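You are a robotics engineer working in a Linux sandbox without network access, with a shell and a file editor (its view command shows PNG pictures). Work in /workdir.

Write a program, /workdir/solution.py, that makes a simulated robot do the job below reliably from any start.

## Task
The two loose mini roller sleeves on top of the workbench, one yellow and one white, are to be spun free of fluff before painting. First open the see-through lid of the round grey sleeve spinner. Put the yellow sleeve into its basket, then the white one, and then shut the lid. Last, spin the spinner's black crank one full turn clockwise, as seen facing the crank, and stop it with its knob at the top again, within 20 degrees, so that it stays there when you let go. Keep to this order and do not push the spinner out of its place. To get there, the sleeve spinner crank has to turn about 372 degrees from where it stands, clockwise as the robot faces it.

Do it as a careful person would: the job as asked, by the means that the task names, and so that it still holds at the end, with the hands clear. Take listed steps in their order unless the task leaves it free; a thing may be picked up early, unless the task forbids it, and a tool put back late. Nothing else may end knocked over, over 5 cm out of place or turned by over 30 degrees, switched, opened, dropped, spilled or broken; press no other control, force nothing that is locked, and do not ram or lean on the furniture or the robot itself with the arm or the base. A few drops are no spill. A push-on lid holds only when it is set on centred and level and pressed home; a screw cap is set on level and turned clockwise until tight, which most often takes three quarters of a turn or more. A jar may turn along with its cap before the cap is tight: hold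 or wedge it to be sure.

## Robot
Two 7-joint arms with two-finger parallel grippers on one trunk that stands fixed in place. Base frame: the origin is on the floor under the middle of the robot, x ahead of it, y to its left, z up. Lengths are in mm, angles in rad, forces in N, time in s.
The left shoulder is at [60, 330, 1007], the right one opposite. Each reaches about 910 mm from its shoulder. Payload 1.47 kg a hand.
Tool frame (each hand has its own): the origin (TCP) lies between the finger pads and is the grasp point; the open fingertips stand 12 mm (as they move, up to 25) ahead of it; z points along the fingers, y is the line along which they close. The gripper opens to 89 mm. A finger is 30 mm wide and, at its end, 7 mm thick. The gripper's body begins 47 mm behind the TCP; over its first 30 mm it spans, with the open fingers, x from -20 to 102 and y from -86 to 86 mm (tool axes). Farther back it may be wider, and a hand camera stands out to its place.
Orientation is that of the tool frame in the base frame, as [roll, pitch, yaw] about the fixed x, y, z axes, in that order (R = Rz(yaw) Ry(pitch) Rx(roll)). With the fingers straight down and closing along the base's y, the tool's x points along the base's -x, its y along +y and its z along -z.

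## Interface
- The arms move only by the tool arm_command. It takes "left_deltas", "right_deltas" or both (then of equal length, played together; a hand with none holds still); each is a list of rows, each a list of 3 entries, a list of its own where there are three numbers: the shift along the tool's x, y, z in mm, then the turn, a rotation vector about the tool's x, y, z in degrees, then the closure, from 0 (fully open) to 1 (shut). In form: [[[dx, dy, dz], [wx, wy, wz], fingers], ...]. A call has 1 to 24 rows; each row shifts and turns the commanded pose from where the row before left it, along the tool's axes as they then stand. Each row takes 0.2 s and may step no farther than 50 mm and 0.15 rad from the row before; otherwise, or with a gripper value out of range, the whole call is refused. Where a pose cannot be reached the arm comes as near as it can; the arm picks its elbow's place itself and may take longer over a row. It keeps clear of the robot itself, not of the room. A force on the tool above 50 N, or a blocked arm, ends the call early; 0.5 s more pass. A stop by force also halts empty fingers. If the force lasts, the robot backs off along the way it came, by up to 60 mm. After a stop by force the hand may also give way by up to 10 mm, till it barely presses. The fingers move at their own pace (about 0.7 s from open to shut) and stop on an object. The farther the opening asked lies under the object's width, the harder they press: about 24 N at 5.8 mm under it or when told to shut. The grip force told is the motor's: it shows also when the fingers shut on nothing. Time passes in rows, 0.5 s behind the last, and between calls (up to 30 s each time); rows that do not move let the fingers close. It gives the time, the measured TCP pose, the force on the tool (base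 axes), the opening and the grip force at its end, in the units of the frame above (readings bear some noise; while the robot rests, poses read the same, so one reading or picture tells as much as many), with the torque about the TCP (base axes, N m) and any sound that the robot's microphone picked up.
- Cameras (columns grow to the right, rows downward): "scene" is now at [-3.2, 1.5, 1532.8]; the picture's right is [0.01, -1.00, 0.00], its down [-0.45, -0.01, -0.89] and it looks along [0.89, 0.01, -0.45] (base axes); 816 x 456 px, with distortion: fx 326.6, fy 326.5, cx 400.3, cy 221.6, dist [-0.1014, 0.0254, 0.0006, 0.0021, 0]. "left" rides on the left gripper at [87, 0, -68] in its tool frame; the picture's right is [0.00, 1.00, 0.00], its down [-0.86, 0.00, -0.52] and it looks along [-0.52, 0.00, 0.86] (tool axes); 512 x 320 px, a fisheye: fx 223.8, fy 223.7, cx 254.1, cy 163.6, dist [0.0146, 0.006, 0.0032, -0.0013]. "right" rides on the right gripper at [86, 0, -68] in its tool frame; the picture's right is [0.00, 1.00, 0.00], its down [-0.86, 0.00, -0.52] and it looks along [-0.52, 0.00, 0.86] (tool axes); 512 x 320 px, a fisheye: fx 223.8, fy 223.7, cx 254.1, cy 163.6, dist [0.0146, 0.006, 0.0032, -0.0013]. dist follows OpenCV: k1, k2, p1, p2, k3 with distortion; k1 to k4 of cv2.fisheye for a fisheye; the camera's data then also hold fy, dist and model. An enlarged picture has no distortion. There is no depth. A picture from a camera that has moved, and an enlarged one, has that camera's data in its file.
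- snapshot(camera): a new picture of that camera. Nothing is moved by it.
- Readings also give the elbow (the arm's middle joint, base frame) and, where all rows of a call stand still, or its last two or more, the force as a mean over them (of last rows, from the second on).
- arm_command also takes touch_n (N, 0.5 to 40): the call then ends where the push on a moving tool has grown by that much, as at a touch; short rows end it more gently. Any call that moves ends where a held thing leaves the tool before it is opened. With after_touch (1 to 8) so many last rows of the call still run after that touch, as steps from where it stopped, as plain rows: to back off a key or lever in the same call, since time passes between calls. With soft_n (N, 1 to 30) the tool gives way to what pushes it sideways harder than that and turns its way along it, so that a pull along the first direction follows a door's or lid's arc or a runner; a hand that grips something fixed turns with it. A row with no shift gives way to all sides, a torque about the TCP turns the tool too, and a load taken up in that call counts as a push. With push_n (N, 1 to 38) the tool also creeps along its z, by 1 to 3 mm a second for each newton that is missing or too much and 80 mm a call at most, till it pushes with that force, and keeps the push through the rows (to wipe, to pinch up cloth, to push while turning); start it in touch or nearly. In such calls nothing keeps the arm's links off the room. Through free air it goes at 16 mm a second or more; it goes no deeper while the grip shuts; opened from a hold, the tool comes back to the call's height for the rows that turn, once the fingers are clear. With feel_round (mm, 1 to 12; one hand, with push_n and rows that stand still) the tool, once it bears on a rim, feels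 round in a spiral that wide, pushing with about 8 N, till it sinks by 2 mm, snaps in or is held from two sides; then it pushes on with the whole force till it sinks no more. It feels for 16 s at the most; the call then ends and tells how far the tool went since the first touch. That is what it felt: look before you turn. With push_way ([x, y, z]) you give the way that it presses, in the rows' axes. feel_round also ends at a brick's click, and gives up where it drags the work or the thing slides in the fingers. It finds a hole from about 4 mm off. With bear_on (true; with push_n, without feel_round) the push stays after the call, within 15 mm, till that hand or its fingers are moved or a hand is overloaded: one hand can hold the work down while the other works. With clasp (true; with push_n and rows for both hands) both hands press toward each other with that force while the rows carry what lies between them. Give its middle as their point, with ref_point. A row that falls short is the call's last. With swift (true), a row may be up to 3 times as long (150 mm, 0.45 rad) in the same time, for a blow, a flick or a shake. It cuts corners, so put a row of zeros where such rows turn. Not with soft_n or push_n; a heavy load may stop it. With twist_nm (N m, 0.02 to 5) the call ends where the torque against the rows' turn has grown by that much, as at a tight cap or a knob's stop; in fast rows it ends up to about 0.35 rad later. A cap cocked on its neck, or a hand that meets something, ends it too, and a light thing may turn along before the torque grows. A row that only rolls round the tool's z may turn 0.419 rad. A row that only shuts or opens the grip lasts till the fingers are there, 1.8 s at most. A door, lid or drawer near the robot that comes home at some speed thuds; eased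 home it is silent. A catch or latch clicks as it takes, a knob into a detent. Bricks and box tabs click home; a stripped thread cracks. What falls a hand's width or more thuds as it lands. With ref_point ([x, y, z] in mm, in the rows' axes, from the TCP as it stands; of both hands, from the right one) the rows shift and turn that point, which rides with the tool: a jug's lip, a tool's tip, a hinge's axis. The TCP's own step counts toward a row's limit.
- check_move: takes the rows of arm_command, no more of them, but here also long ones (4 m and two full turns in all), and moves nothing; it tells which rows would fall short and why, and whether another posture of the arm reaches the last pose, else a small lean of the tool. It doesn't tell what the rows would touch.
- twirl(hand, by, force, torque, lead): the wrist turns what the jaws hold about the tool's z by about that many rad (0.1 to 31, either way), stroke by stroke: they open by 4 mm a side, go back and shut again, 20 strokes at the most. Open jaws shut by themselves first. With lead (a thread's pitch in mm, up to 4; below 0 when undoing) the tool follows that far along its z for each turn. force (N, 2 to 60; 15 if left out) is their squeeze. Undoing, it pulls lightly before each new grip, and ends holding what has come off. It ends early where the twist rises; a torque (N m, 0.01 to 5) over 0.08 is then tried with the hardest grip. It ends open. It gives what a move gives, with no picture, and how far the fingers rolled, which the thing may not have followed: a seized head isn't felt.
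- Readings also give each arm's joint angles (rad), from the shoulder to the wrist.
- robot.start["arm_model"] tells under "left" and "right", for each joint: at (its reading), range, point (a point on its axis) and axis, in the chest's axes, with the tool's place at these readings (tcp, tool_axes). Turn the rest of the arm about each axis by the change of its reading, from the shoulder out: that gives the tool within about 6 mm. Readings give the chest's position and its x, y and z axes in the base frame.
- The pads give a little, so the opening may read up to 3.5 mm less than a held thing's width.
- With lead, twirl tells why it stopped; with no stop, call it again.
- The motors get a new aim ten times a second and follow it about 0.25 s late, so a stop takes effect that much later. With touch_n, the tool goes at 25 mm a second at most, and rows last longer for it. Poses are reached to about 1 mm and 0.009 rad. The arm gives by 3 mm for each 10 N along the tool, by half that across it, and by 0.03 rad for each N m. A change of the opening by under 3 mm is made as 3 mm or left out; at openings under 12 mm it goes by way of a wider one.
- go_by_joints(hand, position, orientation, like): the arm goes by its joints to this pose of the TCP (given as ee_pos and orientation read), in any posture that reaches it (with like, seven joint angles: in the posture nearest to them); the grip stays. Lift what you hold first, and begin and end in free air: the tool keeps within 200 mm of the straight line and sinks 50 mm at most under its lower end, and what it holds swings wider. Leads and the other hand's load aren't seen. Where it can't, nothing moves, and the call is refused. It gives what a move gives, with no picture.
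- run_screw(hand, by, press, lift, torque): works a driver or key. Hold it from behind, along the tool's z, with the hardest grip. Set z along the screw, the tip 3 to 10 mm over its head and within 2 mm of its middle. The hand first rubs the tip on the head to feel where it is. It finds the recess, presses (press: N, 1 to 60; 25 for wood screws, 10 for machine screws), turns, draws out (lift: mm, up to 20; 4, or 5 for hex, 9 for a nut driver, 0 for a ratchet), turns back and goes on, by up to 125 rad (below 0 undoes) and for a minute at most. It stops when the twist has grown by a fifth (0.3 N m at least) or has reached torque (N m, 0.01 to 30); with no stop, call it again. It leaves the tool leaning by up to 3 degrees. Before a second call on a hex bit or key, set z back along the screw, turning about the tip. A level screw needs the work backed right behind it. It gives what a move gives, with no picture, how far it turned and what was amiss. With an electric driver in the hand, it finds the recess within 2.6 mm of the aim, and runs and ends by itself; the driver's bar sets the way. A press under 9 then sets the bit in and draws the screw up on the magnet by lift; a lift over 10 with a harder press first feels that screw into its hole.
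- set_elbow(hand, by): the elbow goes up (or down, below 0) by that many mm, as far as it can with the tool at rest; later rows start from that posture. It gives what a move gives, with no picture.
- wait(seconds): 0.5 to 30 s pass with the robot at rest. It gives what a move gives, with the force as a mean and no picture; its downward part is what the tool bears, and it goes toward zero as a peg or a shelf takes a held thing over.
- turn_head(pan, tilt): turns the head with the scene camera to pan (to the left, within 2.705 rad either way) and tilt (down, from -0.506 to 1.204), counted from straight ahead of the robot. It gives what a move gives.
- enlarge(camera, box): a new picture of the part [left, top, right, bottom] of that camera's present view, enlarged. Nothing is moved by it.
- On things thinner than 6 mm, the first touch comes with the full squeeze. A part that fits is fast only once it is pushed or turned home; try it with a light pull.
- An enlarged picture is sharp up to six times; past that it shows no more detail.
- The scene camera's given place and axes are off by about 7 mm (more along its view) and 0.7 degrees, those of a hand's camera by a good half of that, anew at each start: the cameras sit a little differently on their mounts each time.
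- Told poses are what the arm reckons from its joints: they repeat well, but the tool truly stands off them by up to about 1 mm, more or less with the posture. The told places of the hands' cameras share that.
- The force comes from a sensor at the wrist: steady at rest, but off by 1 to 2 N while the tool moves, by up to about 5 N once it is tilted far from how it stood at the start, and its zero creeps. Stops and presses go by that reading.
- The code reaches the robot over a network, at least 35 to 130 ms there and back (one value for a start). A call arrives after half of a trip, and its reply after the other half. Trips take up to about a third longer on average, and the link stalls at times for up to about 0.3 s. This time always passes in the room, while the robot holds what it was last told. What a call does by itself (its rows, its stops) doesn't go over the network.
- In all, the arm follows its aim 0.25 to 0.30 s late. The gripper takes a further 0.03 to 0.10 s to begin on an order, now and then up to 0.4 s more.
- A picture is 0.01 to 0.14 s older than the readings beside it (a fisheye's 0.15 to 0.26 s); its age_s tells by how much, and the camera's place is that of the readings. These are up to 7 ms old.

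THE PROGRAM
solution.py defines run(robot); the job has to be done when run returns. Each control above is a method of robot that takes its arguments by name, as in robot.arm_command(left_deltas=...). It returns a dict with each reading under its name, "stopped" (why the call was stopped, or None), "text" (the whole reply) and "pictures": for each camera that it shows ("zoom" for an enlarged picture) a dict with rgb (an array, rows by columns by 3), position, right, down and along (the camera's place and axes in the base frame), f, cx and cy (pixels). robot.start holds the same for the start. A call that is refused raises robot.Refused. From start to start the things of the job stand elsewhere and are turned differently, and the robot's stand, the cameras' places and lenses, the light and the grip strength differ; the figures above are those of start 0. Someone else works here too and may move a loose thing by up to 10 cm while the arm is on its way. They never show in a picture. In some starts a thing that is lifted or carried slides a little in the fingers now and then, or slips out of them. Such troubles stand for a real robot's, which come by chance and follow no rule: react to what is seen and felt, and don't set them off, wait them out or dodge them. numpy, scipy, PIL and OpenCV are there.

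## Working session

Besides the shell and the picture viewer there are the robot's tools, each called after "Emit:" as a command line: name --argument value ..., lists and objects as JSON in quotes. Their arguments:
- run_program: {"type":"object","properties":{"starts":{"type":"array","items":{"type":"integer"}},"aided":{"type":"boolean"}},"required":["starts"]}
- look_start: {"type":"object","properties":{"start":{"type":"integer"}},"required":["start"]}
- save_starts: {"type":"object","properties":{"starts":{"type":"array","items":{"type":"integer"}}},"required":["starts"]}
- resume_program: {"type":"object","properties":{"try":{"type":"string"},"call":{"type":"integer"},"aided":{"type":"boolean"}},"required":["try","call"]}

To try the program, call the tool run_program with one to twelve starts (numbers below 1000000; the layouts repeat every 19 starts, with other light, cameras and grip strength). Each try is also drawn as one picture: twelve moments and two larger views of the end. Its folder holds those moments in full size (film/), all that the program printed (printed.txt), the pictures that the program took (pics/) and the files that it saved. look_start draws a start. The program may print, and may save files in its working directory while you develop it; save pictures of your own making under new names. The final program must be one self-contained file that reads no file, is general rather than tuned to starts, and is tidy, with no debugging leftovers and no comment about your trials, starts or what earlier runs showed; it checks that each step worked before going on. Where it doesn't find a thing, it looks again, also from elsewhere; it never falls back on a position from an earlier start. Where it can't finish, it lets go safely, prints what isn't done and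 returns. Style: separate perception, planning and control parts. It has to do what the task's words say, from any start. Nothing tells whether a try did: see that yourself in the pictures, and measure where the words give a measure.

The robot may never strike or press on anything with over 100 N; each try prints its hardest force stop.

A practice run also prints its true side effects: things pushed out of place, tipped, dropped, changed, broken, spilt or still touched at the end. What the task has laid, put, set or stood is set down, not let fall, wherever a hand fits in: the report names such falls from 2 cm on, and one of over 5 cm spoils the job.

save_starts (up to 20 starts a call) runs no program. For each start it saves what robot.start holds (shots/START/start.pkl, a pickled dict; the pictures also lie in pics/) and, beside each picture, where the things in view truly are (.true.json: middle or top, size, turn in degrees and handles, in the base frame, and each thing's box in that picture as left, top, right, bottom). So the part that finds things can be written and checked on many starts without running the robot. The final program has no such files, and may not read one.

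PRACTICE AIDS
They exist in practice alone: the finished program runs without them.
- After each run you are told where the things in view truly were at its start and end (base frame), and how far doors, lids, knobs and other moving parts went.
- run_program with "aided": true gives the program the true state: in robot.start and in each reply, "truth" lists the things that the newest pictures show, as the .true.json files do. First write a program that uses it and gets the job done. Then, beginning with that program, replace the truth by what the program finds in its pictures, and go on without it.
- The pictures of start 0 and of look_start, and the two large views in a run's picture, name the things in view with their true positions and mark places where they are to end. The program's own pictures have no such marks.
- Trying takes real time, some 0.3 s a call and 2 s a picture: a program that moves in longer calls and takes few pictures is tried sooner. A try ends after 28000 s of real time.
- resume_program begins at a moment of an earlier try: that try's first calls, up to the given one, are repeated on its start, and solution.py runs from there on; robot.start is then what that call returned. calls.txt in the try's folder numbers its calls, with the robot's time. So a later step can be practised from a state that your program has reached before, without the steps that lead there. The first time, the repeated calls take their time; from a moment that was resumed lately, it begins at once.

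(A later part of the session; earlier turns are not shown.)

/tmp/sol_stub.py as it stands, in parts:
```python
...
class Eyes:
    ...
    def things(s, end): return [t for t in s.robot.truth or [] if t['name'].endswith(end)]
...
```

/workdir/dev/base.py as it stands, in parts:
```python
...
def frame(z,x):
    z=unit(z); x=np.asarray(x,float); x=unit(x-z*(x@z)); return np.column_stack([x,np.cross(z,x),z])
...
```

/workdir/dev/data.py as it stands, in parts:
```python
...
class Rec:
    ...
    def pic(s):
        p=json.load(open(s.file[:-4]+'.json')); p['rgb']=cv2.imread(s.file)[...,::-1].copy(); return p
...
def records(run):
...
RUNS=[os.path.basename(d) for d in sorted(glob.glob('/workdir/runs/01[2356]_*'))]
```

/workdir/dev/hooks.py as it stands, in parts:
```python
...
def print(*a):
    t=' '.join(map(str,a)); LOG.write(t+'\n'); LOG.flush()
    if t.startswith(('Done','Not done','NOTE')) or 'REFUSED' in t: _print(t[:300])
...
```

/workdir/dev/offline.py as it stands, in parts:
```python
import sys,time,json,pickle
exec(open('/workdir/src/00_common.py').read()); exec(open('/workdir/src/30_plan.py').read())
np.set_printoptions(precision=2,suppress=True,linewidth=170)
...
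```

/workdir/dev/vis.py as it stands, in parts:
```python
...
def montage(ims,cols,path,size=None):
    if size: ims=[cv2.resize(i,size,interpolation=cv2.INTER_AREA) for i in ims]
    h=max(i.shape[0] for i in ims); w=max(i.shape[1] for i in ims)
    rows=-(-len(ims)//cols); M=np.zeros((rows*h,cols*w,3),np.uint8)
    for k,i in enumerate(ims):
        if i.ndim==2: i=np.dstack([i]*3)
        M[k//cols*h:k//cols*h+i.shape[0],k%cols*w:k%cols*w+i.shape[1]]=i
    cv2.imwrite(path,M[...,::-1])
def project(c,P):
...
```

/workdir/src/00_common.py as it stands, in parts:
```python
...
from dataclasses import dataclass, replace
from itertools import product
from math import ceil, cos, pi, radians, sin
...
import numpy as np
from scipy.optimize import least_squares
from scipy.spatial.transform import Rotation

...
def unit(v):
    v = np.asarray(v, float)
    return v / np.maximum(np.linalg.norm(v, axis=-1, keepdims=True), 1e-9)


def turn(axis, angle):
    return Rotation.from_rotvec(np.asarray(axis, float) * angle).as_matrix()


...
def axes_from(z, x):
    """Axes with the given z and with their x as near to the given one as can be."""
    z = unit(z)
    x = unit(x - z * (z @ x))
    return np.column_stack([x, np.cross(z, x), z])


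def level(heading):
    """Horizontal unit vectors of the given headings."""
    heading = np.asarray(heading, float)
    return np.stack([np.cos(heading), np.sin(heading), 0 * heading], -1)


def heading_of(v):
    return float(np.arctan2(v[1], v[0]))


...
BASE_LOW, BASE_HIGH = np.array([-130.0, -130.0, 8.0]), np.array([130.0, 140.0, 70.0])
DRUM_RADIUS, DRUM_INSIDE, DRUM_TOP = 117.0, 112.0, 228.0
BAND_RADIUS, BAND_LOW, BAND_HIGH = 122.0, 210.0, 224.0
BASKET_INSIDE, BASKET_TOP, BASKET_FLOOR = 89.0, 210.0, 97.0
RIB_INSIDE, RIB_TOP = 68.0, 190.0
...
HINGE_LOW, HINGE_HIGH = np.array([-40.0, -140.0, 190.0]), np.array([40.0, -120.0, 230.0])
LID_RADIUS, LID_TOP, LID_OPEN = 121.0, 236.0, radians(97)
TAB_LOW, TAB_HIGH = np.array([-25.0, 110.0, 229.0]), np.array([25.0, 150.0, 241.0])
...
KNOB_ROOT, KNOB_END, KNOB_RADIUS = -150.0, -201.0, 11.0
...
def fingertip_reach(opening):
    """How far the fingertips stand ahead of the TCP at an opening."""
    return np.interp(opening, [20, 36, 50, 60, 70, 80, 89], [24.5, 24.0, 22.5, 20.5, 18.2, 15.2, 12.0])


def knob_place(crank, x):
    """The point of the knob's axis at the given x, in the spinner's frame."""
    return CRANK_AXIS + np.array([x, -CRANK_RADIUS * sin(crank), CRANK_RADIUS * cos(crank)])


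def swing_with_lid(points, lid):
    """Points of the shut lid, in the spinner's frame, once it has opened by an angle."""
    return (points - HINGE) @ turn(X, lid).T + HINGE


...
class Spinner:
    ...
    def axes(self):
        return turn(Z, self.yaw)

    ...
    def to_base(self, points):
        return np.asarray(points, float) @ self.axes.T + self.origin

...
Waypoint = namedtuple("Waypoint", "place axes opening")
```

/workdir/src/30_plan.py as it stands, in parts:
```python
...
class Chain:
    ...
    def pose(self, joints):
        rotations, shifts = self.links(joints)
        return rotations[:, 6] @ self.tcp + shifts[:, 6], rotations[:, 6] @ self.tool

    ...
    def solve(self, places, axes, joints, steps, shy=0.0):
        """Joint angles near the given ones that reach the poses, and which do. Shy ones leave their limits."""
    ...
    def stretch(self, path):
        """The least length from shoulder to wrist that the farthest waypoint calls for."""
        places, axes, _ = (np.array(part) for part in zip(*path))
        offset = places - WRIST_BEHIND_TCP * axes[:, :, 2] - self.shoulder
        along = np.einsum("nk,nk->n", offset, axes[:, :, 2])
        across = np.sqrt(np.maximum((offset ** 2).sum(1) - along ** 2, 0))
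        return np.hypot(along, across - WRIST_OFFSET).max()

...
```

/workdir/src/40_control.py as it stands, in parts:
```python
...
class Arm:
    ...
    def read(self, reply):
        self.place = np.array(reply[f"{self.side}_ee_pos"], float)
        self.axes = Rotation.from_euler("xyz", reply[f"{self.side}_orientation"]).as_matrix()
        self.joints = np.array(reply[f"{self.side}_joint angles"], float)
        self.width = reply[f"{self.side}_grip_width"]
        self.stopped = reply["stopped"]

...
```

View /workdir/pics/m.png

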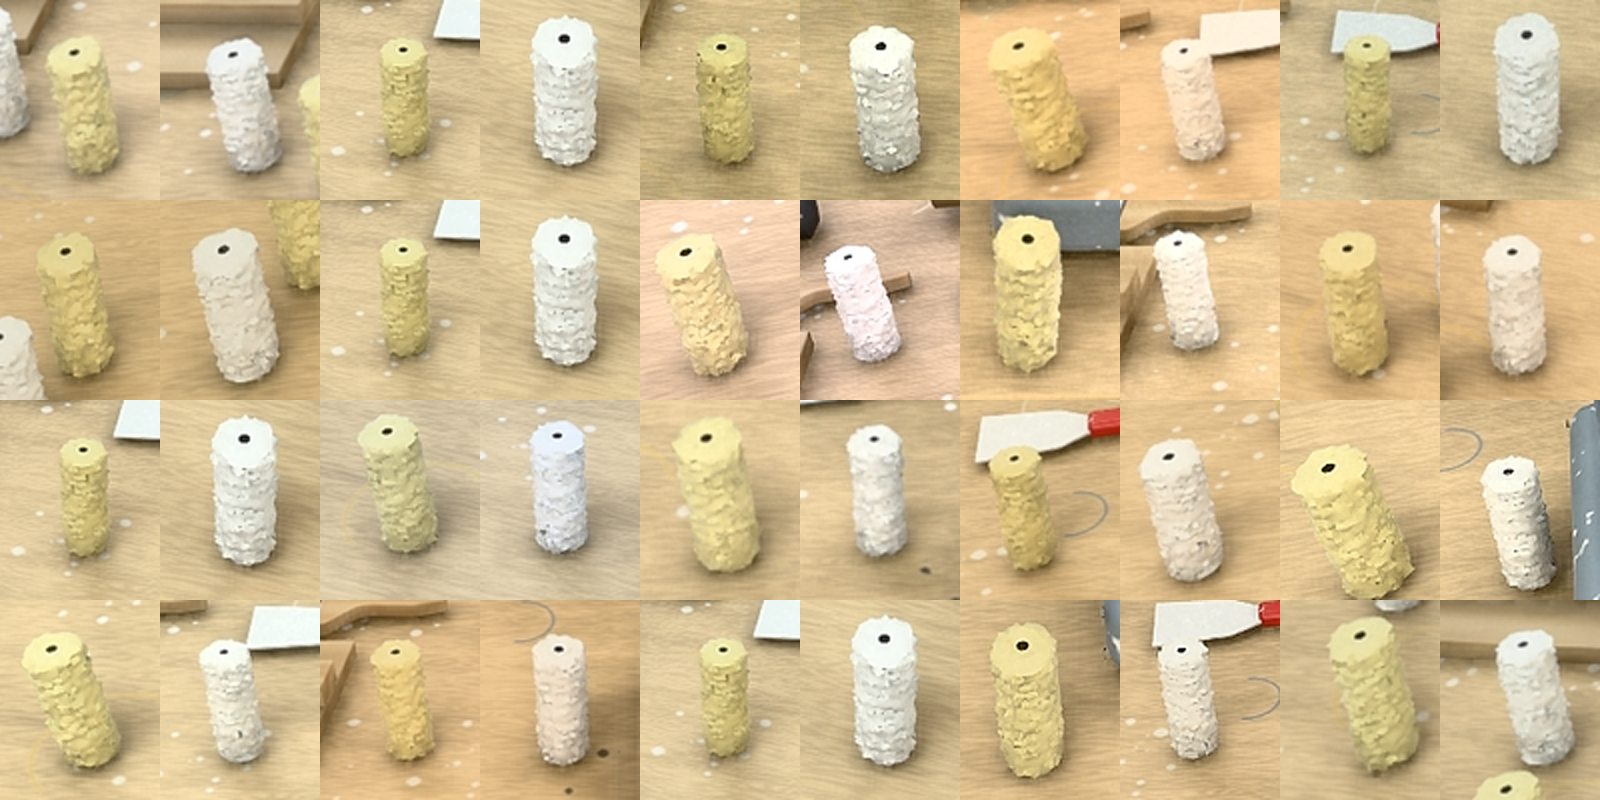

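View /workdir/pics/m2.png

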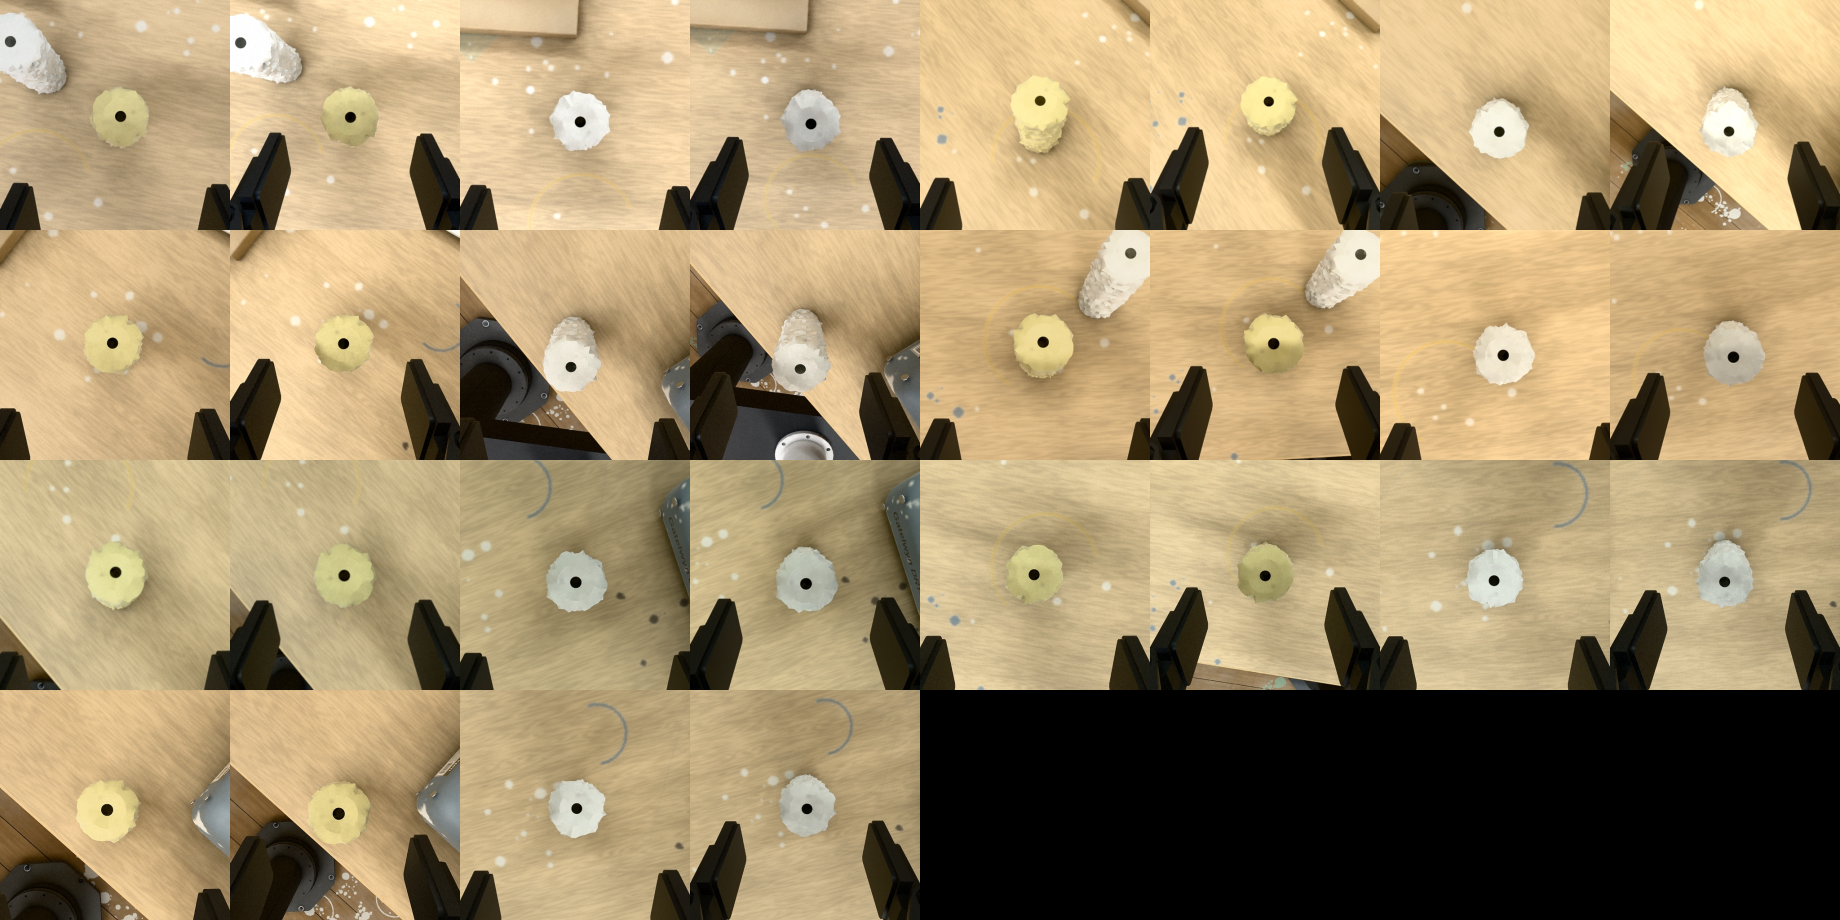

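```bash
cd /workdir && cat > dev/l2.py <<'E'
exec(open('/workdir/dev/data.py').read())
from vis import project
def col(p,P,im):
    uv=project(p,P).round().astype(int); H,W=p['rgb'].shape[:2]
    ok=(uv[:,0]>=0)&(uv[:,1]>=0)&(uv[:,0]<W)&(uv[:,1]<H)&((P-p['position'])@p['along']>0)
    return im[uv[ok,1],uv[ok,0]]
M=np.array([[1/3,1/3,1/3],[-1,0,1],[-.7,1,-.3]]).T
rng=np.random.default_rng(0)
for run in RUNS:
    R=records(run)
    r=[r for r in R if r.zoom and 'find_spinner' in r.who][1]; p=r.pic; sp=r.sp
    im=np.log(cv2.GaussianBlur(p['rgb'].astype(np.float32),(0,0),1)+10)@M
    B=col(p,sp.to_base([(x,y,0) for x in range(-200,100,10) for y in list(range(170,400,10))]),im); b=np.median(B,0)
    s=f"{run:12s} wood sd {1.48*np.median(np.abs(B-b),0)*100}"
    for c in r.sl:
        C=col(p,c+rng.uniform(-1,1,(100,3))*[5,5,30],im)-b; s+=f"  {np.median(C,0)*100} sd {C.std(0)*100}"
    r=[r for r in R if r.zoom and 'find_spinner' in r.who][0]; p=r.pic; sp=r.sp
    im=np.log(cv2.GaussianBlur(p['rgb'].astype(np.float32),(0,0),1)+10)@M
    d=heading_of(np.array(p['position'])-sp.origin)
    for rad,zs in ((117,[120,140,160,180]),(122,[217]),(60,[236])):
        C=col(p,np.array([sp.origin+level(d+a)*rad+Z*z for a in np.linspace(-1,1,20) for z in zs]),im)-b; s+=f"  {np.median(C,0)*100}"
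    np.set_printoptions(precision=0); print(s)
E
python3 dev/l2.py
```

```text
012_start0   wood sd [4.31 1.07 0.22]  [-5.48 -9.98  6.29] sd [6.58 3.63 0.35]  [13.04 25.18  1.3 ] sd [3.28 1.85 0.33]  [-45.21  48.85   5.33]  [-132.25   60.39    7.94]  [-8.61 42.89  6.28]
012_start13  wood sd [6. 1. 0.]  [ -9. -13.   6.] sd [3. 2. 0.]  [15. 30.  2.] sd [4. 1. 0.]  [-47.  49.   5.]  [-157.   44.    3.]  [-6. 44.  6.]
012_start18  wood sd [8. 1. 0.]  [ -8. -11.   7.] sd [6. 2. 1.]  [17. 33.  1.] sd [5. 1. 0.]  [-34.  52.   5.]  [-145.   42.    3.]  [-3. 47.  6.]
012_start2   wood sd [4. 1. 0.]  [-10. -12.   7.] sd [5. 2. 0.]  [ 8. 25.  1.] sd [3. 1. 0.]  [-46.  49.   6.]  [-142.   42.    6.]  [-8. 44.  6.]
013_start1   wood sd [7. 2. 0.]  [-12. -14.   6.] sd [6. 2. 0.]  [16. 29.  1.] sd [3. 1. 0.]  [-48.  50.   6.]  [-154.   55.    8.]  [-8. 43.  7.]
013_start10  wood sd [7. 2. 0.]  [ 1. -5.  6.] sd [4. 2. 0.]  [21. 32.  1.] sd [3. 2. 0.]  [-38.  51.   5.]  [-122.   50.    6.]  [-2. 47.  6.]
013_start13  wood sd [6. 1. 0.]  [ -9. -13.   6.] sd [3. 2. 0.]  [16. 30.  2.] sd [4. 1. 0.]  [-47.  49.   5.]  [-157.   44.    3.]  [-6. 44.  6.]
013_start14  wood sd [5. 1. 0.]  [-4. -8.  6.] sd [4. 2. 0.]  [16. 26.  2.] sd [8. 3. 1.]  [-41.  49.   5.]  [-121.   53.    5.]  [-4. 44.  6.]
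013_start3   wood sd [5. 2. 0.]  [0. 1. 7.] sd [4. 2. 1.]  [18. 29.  1.] sd [3. 1. 0.]  [-44.  51.   6.]  [-147.   47.    6.]  [-5. 46.  6.]
013_start7   wood sd [4. 1. 0.]  [-10. -10.   6.] sd [7. 4. 0.]  [16. 29.  1.] sd [3. 1. 0.]  [-43.  51.   5.]  [-74.  53.   6.]  [-5. 46.  6.]
015_start13  wood sd [6. 1. 0.]  [ -8. -13.   6.] sd [3. 2. 0.]  [15. 30.  2.] sd [5. 1. 0.]  [-42.  49.   5.]  [-151.   44.    2.]  [-6. 44.  6.]
015_start4   wood sd [5. 1. 0.]  [-6. -9.  6.] sd [5. 2. 0.]  [16. 26.  1.] sd [3. 1. 0.]  [-38.  50.   5.]  [-141.   59.    7.]  [-9. 44.  6.]
015_start5   wood sd [6. 1. 0.]  [ 2. -4.  6.] sd [4. 1. 0.]  [18. 29.  1.] sd [4. 1. 0.]  [-36.  53.   5.]  [-137.   54.    7.]  [-5. 47.  6.]
015_start6   wood sd [5. 1. 0.]  [-18.  -8.   6.] sd [4. 4. 1.]  [ 9. 26.  1.] sd [4. 3. 0.]  [-40.  51.   5.]  [-56.  48.   5.]  [-3. 46.  6.]
015_start8   wood sd [5. 2. 0.]  [-4. -8.  7.] sd [8. 5. 0.]  [10. 29.  2.] sd [12.  3.  0.]  [-37.  49.   6.]  [-10.  44.   6.]  [-8. 44.  6.]
016_start11  wood sd [4. 1. 0.]  [-11. -11.   6.] sd [4. 2. 0.]  [ 5. 23.  1.] sd [4. 2. 0.]  [-43.  50.   6.]  [-135.   54.    8.]  [-11.  44.   6.]
016_start12  wood sd [3. 1. 0.]  [-1. -9.  6.] sd [3. 2. 0.]  [15. 29.  1.] sd [2. 1. 0.]  [-38.  50.   4.]  [-127.   38.    4.]  [-6. 46.  6.]
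016_start13  wood sd [6. 1. 0.]  [ -8. -13.   6.] sd [4. 2. 0.]  [15. 30.  2.] sd [4. 1. 0.]  [-42.  49.   5.]  [-151.   44.    3.]  [-6. 44.  6.]
016_start15  wood sd [6. 2. 0.]  [ 1. -4.  7.] sd [4. 2. 0.]  [13. 26.  1.] sd [4. 1. 0.]  [-35.  50.   6.]  [-133.   45.    5.]  [-8. 45.  6.]
016_start9   wood sd [4. 1. 0.]  [-2. -6.  7.] sd [4. 2. 0.]  [16. 27.  2.] sd [2. 1. 0.]  [-37.  49.   6.]  [-130.   47.    6.]  [-7. 44.  6.]
```

```bash
cd /workdir && cat > dev/l1.py <<'E'
exec(open('/workdir/dev/data.py').read())
ims=[]
for run in ['016_start9','016_start13','015_start5']:
    R=records(run)
    A=[r for r in R if r.zoom and 'hand_view<set_down' in r.who]
    B=[r for r in R if r.zoom and 'load_in_hand' in r.who]
    ims+=[r.pic['rgb'] for r in [B[0]]+B[-2:]+A[-2:]]
montage(ims,5,'pics/m.png',(380,380))
E
python3 dev/l1.py
```

```text
(no output)
```

View /workdir/pics/m.png

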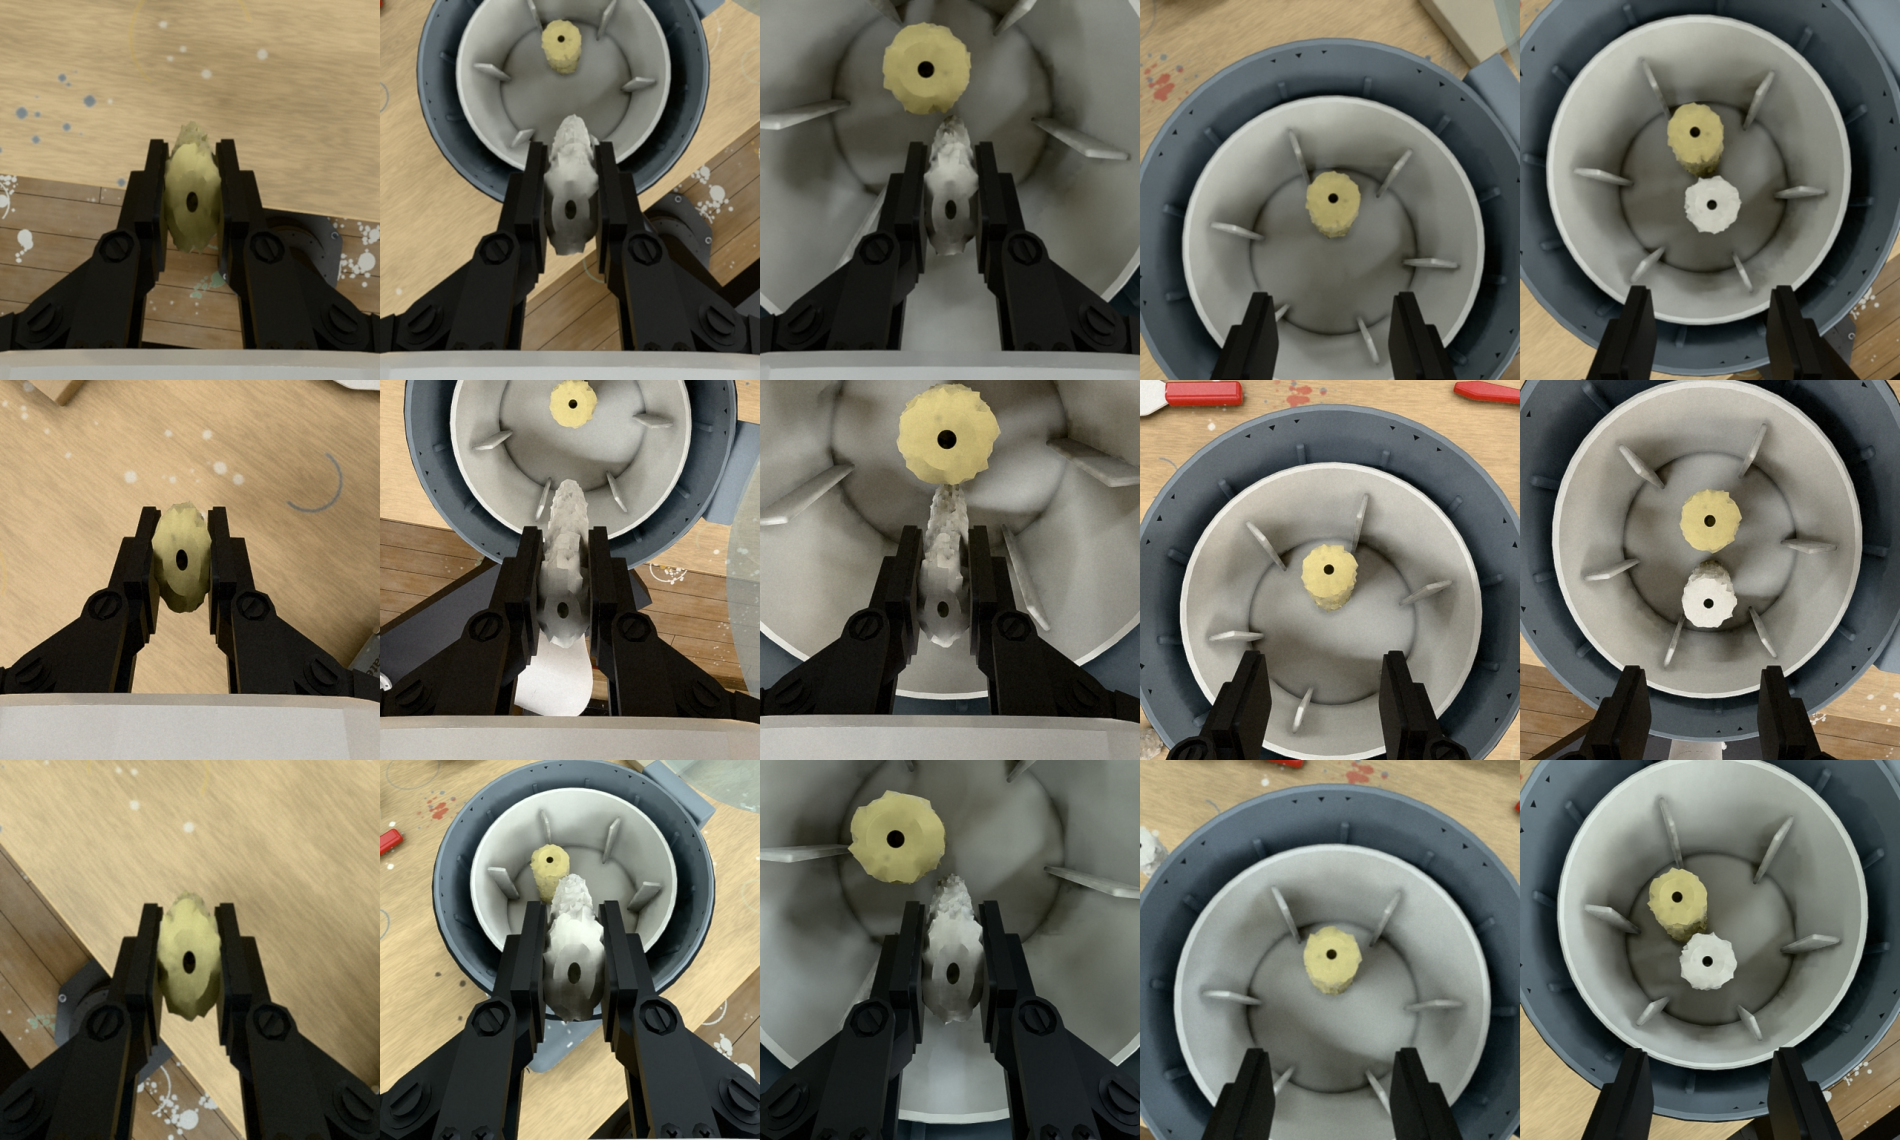

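```bash
cd /workdir && cat > src/20_see.py <<'E'
# ======================================================================================================
# Perception: pictures
# ======================================================================================================

def ramp(values, low, high):
    return np.clip((values - low) / (high - low), 0, 1)


def tones(rgb):
    """Lightness, blueness and greenness. A colour cast or a shadow only shifts them."""
    red, green, blue = np.moveaxis(np.log(rgb), -1, 0)
    return (red + green + blue) / 3, blue - red, green - 0.7 * red - 0.3 * blue


def cue_maps(rgb):
    """From colours in which the bench is (1, 1, 1): how much each pixel looks like each material."""
    light, blue, green = tones(rgb)
    lit = ramp(light, -1.3, -0.9)
    return {"black": 1 - rgb.mean(-1), "pale": rgb.mean(-1), "blue": rgb[..., 2] - rgb[..., 0],
            "dark": ramp(light, -0.7, -1.2),
            "grey": lit * ramp(blue, 0.15, 0.4) * ramp(blue, 0.85, 0.65) * ramp(green, 0.015, 0.04),
            "yellow": lit * ramp(green - 0.05 * blue, 0.015, 0.055) * ramp(blue, 0.25, 0.12),
            "white": lit * ramp(blue, 0.06, 0.22) * ramp(green - 0.12 * blue, 0.005, -0.008),
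            "wood": ramp(light, -0.5, -0.35) * ramp(np.abs(blue), 0.14, 0.08) * ramp(np.abs(green), 0.03, 0.015)}


@dataclass(frozen=True)
class View:
    camera: str
    place: np.ndarray
    axes: np.ndarray
    lens: dict
    rgb: np.ndarray
    blinkers: tuple = ()
    cues: dict = None

    @classmethod
    def of(cls, camera, picture, blinkers=()):
        right, down, along = (np.array(picture[key], float) for key in ("right", "down", "along"))
        rgb = cv2.GaussianBlur(np.asarray(picture["rgb"], np.float32), (0, 0), 0.8) + 10
        return cls(camera, np.array(picture["position"], float), axes_from(along, right), picture, rgb, blinkers)

    def remounted(self, error):
        """The view with its camera shifted and turned, in the camera's own axes."""
        return replace(self, place=self.place + self.axes @ error[:3], axes=self.axes @ turn(error[3:], 1))

    def balanced(self, bench_colour):
        return replace(self, cues=cue_maps(self.rgb / np.float32(bench_colour)))

    def project(self, points):
        x, y, z = np.moveaxis((points - self.place) @ self.axes, -1, 0)
        across, k = np.hypot(x, y) + 1e-9, self.lens.get("dist")
        if self.lens.get("model") == "fisheye":
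            angle = np.arctan2(across, z)
            radius = angle * np.polyval([*k[::-1], 1], angle ** 2)
        else:
            radius = across / np.maximum(z, 1e-3)
            if k is not None:
                radius = radius * np.polyval([k[1], k[0], 1], radius ** 2)
        scale = self.lens["f"] * radius / across
        return np.stack([self.lens["cx"] + scale * x, self.lens["cy"] + scale * y], -1)

    def shows(self, points):
        pixels = self.project(points)
        within = (pixels > 3).all(-1) & (pixels < np.array(self.rgb.shape[1::-1]) - 4).all(-1)
        return within & (unit(points - self.place) @ self.axes[:, 2] > 0.4)

    def read(self, image, points):
        """The values of an image at the places where points appear."""
        columns, rows = np.moveaxis(self.project(points), -1, 0)
        return map_coordinates(image, [rows, columns], order=1, mode="nearest")

    def pixel_size(self, points):
        return np.linalg.norm(points - self.place, axis=-1) / self.lens["f"]

    def box_around(self, target, radius):
        """The part of the picture that holds a ball."""
        sight = axes_from(target - self.place, self.axes[:, 0])
        pixels = self.project(target + radius * level(np.arange(8) * pi / 4) @ sight.T)
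        size = self.rgb.shape[1::-1]
        low = np.clip(pixels.min(0), 0, np.subtract(size, 24))
        return [int(v) for v in (*low, *np.clip(pixels.max(0), low + 24, size))]

    def usual_colour(self, points):
        points = points[self.shows(points)]
        return np.array([np.median(self.read(self.rgb[..., channel], points)) for channel in range(3)])


# ======================================================================================================
# Perception: laying the outlines of solids on a picture
# ======================================================================================================

LEAST_STEP = {"black": 0.07, "pale": 0.04, "blue": 0.07, "yellow": 0.25, "white": 0.25}


@dataclass
class Solid:
    """A convex body. Its cue is greater inside its outline than outside; with none it only hides things."""
    corners: np.ndarray
    name: str = ""
    cue: str = None

    @cached_property
    def faces(self):
        return ConvexHull(self.corners).equations

    def entry(self, eye, points):
        """Where the rays from an eye to points enter, as a share of their length; infinite if they miss."""
        height, rate = self.faces[:, :3] @ eye + self.faces[:, 3], (points - eye) @ self.faces[:, :3].T + 1e-12
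        enter = np.where(rate < 0, -height / rate, 0).max(1)
        return np.where(enter < np.where(rate > 0, -height / rate, np.inf).min(1), enter, np.inf)


def block(low, high, rounding=0.0):
    corners = np.array(list(product(*zip(np.add(low, rounding), np.subtract(high, rounding)))))
    if not rounding:
        return corners
    octant = unit(list(product(range(3), repeat=3))[1:]) * rounding
    return np.concatenate([corner + octant * np.sign(corner - corners.mean(0)) for corner in corners])


def rod(centre, axis, radius, half, sides=24):
    ring = level(np.arange(sides) * 2 * pi / sides) @ axes_from(axis, X if abs(axis[0]) < 0.9 else Y).T * radius
    return np.concatenate([centre + ring + axis * end for end in (-half, half)])


def trace(view, corners):
    """Points along the outline of a convex body, as blends of its corners, and the outward way at each."""
    offsets = corners - view.place
    sight = axes_from(offsets.mean(0), view.axes[:, 0])
    flat = offsets @ sight
    flat = flat[:, :2] / np.maximum(flat[:, 2:], 1)
    loop = cv2.convexHull(np.float32(flat), returnPoints=False)[:, 0]
    ends = np.r_[loop, loop[0]]
    lengths = np.r_[0, np.cumsum(np.linalg.norm(np.diff(flat[ends], axis=0), axis=1))]
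    count = int(np.clip(lengths[-1] * np.linalg.norm(offsets.mean(0)) / 5, 20, 120))
    side, share = np.divmod(np.interp((np.arange(count) + 0.5) / count * lengths[-1], lengths, range(len(ends))), 1)
    first, second = (np.eye(len(corners))[ends[side.astype(int) + step]] for step in (0, 1))
    outward = unit(np.cross(second @ offsets, first @ offsets))
    return first + share[:, None] * (second - first), outward


def contrast(view, corners, cue, margin=3.0):
    """How much greater a cue is just inside an outline than just outside it."""
    blend, outward = trace(view, corners)
    points = blend @ corners
    inside, outside = (view.read(view.cues[cue], points + outward * way) for way in (-margin, margin))
    return np.mean((inside - outside) * view.shows(points))


class Edges:
    """The edges in a picture that lie along the visible outline of one solid among others."""

    def __init__(self, view, solid, solids, reach):
        blend, outward = trace(view, solid.corners)
        points = blend @ solid.corners
        clear = view.shows(points - reach * outward) & view.shows(points + reach * outward)
        for other in solids:
            if other is not solid:
                entry = np.minimum(*(other.entry(view.place, points + outward * way) for way in (0, 1.5)))
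                clear &= np.isinf(entry) if solid.cue == other.cue == "blue" or other.name == "drum" and solid.cue == "blue" else entry > 1
        for blinker in view.blinkers:
            clear &= np.isinf(np.minimum(*(blinker.entry(view.place, points + outward * way) for way in (-2, 2))))
        self.blend, self.outward, points = blend[clear], outward[clear], points[clear]
        self.grain = np.hypot(0.4, 0.5 * view.pixel_size(points))
        self.offsets, self.found = self.search(view, solid.cue, points, reach)
        rays = points + self.outward * self.offsets[:, None] - view.place
        self.normals = unit(np.cross(rays, np.cross(self.outward, rays))) @ view.axes

    def search(self, view, cue, points, reach):
        """How far outward the most likely edge lies from each point, and where there is one."""
        steps = np.linspace(-reach, reach, 41)
        probes = points[:, None] + self.outward[:, None] * steps[:, None]
        span = (self.outward * np.maximum(2.5 * self.grain, reach / 12)[:, None])[:, None]
        fall = view.read(view.cues[cue], probes - span) - view.read(view.cues[cue], probes + span)
        best = np.argmax(np.minimum(fall, 3 * LEAST_STEP[cue] + 0.2 * fall) * np.exp(-(steps / reach) ** 2), axis=1)
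        peak = fall[np.arange(len(best)), best]
        near = np.abs(steps - steps[best, None]) <= np.maximum(3 * self.grain, reach / 10)[:, None]
        weights = near * np.maximum(fall - 0.6 * peak[:, None], 1e-9)
        return weights @ steps / weights.sum(1), peak > LEAST_STEP[cue]

    def misses(self, view, solid):
        """By how far the outline of the solid misses these edges, should it or the camera be placed otherwise."""
        return np.einsum("nk,nk->n", (self.blend @ solid.corners - view.place) @ view.axes, self.normals)

    def hits(self):
        return self.found & (np.abs(self.offsets) < 1.2 + 1.5 * self.grain)


def fit_outlines(picture_it, spread, reaches):
    """The changes, each about as great as its spread or less, that lay outlines on the edges in pictures.

    picture_it gives the views and the solids for a set of changes. With the changes come the solids' names,
    each with a flag for each visible point of its outline that tells whether an edge lies there, for each view.
    """
    change = np.zeros(len(spread))
    for reach in (*reaches, None):
        views, solids = picture_it(change * spread)
        edges = {(v, s): Edges(view, solid, solids, reach or reaches[-1])
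                 for (v, view), (s, solid) in product(enumerate(views), enumerate(solids)) if solid.cue}
        if reach is None:
            return change * spread, [{solid.name: edges[v, s].hits() for s, solid in enumerate(solids) if solid.cue}
                                     for v in range(len(views))]

        def misses(trial):
            views, solids = picture_it(trial * spread)
            return np.concatenate([e.misses(views[v], solids[s]) for (v, s), e in edges.items()])

        miss = misses(change)
        slopes = np.transpose([(misses(change + 1e-3 * way) - miss) * 1e3 for way in np.eye(len(change))])
        trust = np.concatenate([e.found / (3 * e.grain) ** 2 for e in edges.values()])
        step = 0 * change
        for scale in np.geomspace(reach, max(reach / 8, 0.8), 6):
            weighted = slopes.T * trust / (1 + ((miss + slopes @ step) / scale) ** 2) ** 2
            step = -np.linalg.solve(weighted @ slopes + np.eye(len(change)), weighted @ miss + change)
        change = change + step


# ======================================================================================================
# Perception: the spinner
# ======================================================================================================

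def build_spinner_parts():
    """The parts that stand still, in the spinner's frame. The drum's mouth is made of staves to leave it open."""
    def disc(radius, low, high, sides=72):
        return rod(Z * (low + high) / 2, Z, radius, (high - low) / 2, sides)

    parts = [Solid(block(BASE_LOW, BASE_HIGH, BASE_ROUNDING), "base", "blue"),
             Solid(block(HINGE_LOW, HINGE_HIGH), "hinge", "blue"),
             Solid(disc(BAND_RADIUS, BAND_LOW, BAND_HIGH), "band", "black"),
             Solid(disc(BASKET_RADIUS, BASKET_TOP - 1, BASKET_TOP), "basket", "pale"),
             Solid(disc(DRUM_RADIUS + 2, BASE_HIGH[2], BASKET_TOP - 5, 24), "drum")]
    for heading in np.arange(12) * pi / 6:
        stave = [level(heading + way) * radius + Z * height for way, radius, height
                 in product((-pi / 12, 0, pi / 12), (DRUM_INSIDE, DRUM_RADIUS + 3), (BASKET_TOP - 5, LID_TOP))]
        parts.append(Solid(np.array(stave), "drum"))
    return parts


SPINNER_PARTS = build_spinner_parts()


def knob_corners(spinner):
    middle = knob_place(spinner.crank, (KNOB_ROOT + KNOB_END) / 2)
    return spinner.to_base(rod(middle, X, KNOB_RADIUS, (KNOB_ROOT - KNOB_END) / 2))


def tab_corners(spinner):
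    return spinner.to_base(swing_with_lid(block(TAB_LOW, TAB_HIGH), spinner.lid))


def spinner_solids(spinner):
    return [Solid(knob_corners(spinner), "knob", "black"), Solid(tab_corners(spinner), "tab", "blue"),
            *(replace(part, corners=spinner.to_base(part.corners)) for part in SPINNER_PARTS)]


def changed_spinner(spinner, change):
    return Spinner(spinner.origin + change[:3], *np.add([spinner.yaw, spinner.crank, spinner.lid], change[3:6]))
E
python3 - <<'E'
import re
p='/workdir/src/00_common.py'; s=open(p).read()
s=s.replace("from itertools import product","from functools import cached_property\nfrom itertools import product")
s=s.replace("from scipy.optimize import least_squares\n","from scipy.ndimage import map_coordinates\nfrom scipy.spatial import ConvexHull\n")
s=s.replace("DRUM_RADIUS, DRUM_INSIDE","BASE_ROUNDING = 12.0\nDRUM_RADIUS, DRUM_INSIDE")
s=s.replace("BASKET_INSIDE, BASKET_TOP, BASKET_FLOOR = 89.0,","BASKET_RADIUS, BASKET_INSIDE, BASKET_TOP, BASKET_FLOOR = 93.0, 89.0,")
open(p,'w').write(s)
E
cat >> src/20_see.py <<'E'


def hand_solids(pose):
    """The fingers and their links, which hide things from their hand's camera."""
    tip, gap = fingertip_reach(pose.opening), pose.opening / 2
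    bodies = [block([-25, -70, -130], [25, 70, -45])]
    for side in (np.array([1, 1, 1]), np.array([1, -1, 1])):
        bodies += [side * block([-16, gap - 1, tip - 45], [16, gap + 12, tip + 1]),
                   side * np.r_[block([-16, gap, tip - 45], [16, gap + 18, tip - 32]), block([-16, 5, -60], [16, 65, -50])]]
    return tuple(Solid(pose.place + body @ pose.axes.T) for body in bodies)
E
cat >> dev/data.py <<'E'
def arm_pose(r):
    s=r.state; return Waypoint(np.array(s[r.cam+'_ee_pos']),Rotation.from_euler('xyz',s[r.cam+'_orientation']).as_matrix(),s[r.cam+'_grip_width'])
def mkview(r): return View.of(r.cam,r.pic,() if r.cam=='scene' else hand_solids(arm_pose(r)))
def bench_pts(sp): return sp.to_base([(x,y,0) for x in range(-200,100,10) for y in list(range(-330,-170,10))+list(range(170,400,10))])
def overlay(view,solids,reach=4,scale=1,blink=False):
    im=cv2.resize(view.lens['rgb'],None,fx=scale,fy=scale,interpolation=cv2.INTER_CUBIC)
    def dot(P,c,r=1):
        for u,v in (view.project(P)+.5)*scale-.5:
            if abs(u)+abs(v)<1e4: cv2.circle(im,(int(u*16),int(v*16)),r*16,c,-1,cv2.LINE_AA,4)
    for s in solids:
        if s.cue:
            e=Edges(view,s,solids,reach); P=e.blend@s.corners; h=e.hits()
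            dot(P[h],(0,255,0)); dot(P[~h&e.found],(255,0,255)); dot(P[~e.found],(255,0,0))
    if blink:
        for b in view.blinkers: dot(trace(view,b.corners)[0]@b.corners,(0,255,255))
    return im
E
cat > dev/c1.py <<'E'
exec(open('/workdir/dev/data.py').read())
run=sys.argv[1]; R=records(run)
V=[r for r in R if r.zoom and ('hand_view<survey' in r.who)]; V=[[r for r in R if r.zoom and 'find_spinner' in r.who][0]]+V
sp=V[0].sp; views=[mkview(r) for r in V]
col={c:np.median([v.usual_colour(bench_pts(sp)) for v in views if v.camera==c],0) for c in ('scene','left','right')}
views=[v.balanced(col[v.camera]) for v in views]
cams=['scene','left','right']
def pic(ch): return [v.remounted(ch[6+6*cams.index(v.camera):][:6]) for v in views],spinner_solids(changed_spinner(sp,ch))
spread=np.r_[30,30,30,.1,.2,.02,[5,5,8,.012,.012,.012],[3,3,5,.007,.007,.007]*2]
t=time.time(); ch,hits=fit_outlines(pic,spread,(16,12,8,5,3,3)); print(time.time()-t)
print(ch[:3],np.degrees(ch[3:6])); print(ch[6:].reshape(3,6)*[1,1,1,57.3,57.3,57.3])
for h in hits: print({k:f'{v.sum()}/{len(v)}' for k,v in h.items()})
vs,so=pic(ch); montage([overlay(v,so,blink=True) for v in vs[1:4]]+[overlay(vs[0],so)[:,150:662]]+[overlay(v,so) for v in vs[4:6]],3,'pics/m.png')
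E
python3 dev/c1.py 016_start9
```

```text
0.7943007946014404
[-0.26  2.87 -2.45] [ 0.23  2.32 -0.26]
[[-2.74 -6.85 -4.82 -0.55  0.03 -0.79]
 [-4.8  -4.4   1.4  -0.68  0.37 -0.15]
 [-2.59 -4.22 -5.39 -0.67  1.04 -0.4 ]]
{'knob': '20/26', 'tab': '20/20', 'base': '63/81', 'hinge': '23/26', 'band': '51/60', 'basket': '0/0'}
{'knob': '23/29', 'tab': '15/18', 'base': '47/58', 'hinge': '21/21', 'band': '51/51', 'basket': '0/0'}
{'knob': '23/29', 'tab': '20/20', 'base': '37/57', 'hinge': '23/27', 'band': '46/49', 'basket': '0/0'}
{'knob': '19/27', 'tab': '17/20', 'base': '25/56', 'hinge': '21/24', 'band': '55/65', 'basket': '0/0'}
{'knob': '23/29', 'tab': '16/18', 'base': '43/57', 'hinge': '21/21', 'band': '50/50', 'basket': '0/0'}
{'knob': '24/29', 'tab': '20/20', 'base': '34/53', 'hinge': '23/28', 'band': '47/48', 'basket': '0/0'}
{'knob': '18/27', 'tab': '15/20', 'base': '13/51', 'hinge': '20/24', 'band': '54/65', 'basket': '0/0'}
```

```bash
cd /workdir && python3 - <<'E'
p='/workdir/src/20_see.py'; s=open(p).read()
s=s.replace('''            if other is not solid:
''','''            if other is not solid and not other.hollow:
''')
s=s.replace('''np.isinf(entry) if solid.cue == other.cue == "blue" or other.name == "drum" and solid.cue == "blue" else entry > 1''','''np.isinf(entry) if solid.cue == "blue" else entry > 1''')
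s=s.replace('''    cue: str = None

''','''    cue: str = None
    hollow: bool = False

''')
s=s.replace('"band", "black")','"band", "black", hollow=True)').replace('"basket", "pale")','"basket", "pale", hollow=True)')
open(p,'w').write(s)
E
python3 dev/c1.py 016_start9
```

```text
0.7823648452758789
[-1.85  1.09 -2.45] [ 0.36 -0.61  0.5 ]
[[  0.05  -3.1  -13.97  -0.02  -0.18  -0.22]
 [ -1.65  -2.96  -1.34  -0.52  -0.1    0.11]
 [  0.47  -2.6   -7.48  -0.48   0.59  -0.08]]
{'knob': '16/26', 'tab': '18/21', 'base': '14/82', 'hinge': '25/26', 'band': '58/61', 'basket': '51/51'}
{'knob': '23/29', 'tab': '8/18', 'base': '36/58', 'hinge': '21/21', 'band': '51/51', 'basket': '88/94'}
{'knob': '23/29', 'tab': '20/20', 'base': '31/54', 'hinge': '23/28', 'band': '47/49', 'basket': '78/95'}
{'knob': '17/27', 'tab': '19/20', 'base': '17/53', 'hinge': '23/24', 'band': '57/65', 'basket': '44/44'}
{'knob': '21/29', 'tab': '9/18', 'base': '31/57', 'hinge': '21/21', 'band': '51/51', 'basket': '88/94'}
{'knob': '22/29', 'tab': '20/20', 'base': '27/51', 'hinge': '23/28', 'band': '47/48', 'basket': '78/94'}
{'knob': '20/27', 'tab': '19/20', 'base': '3/50', 'hinge': '23/25', 'band': '57/65', 'basket': '44/44'}
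```

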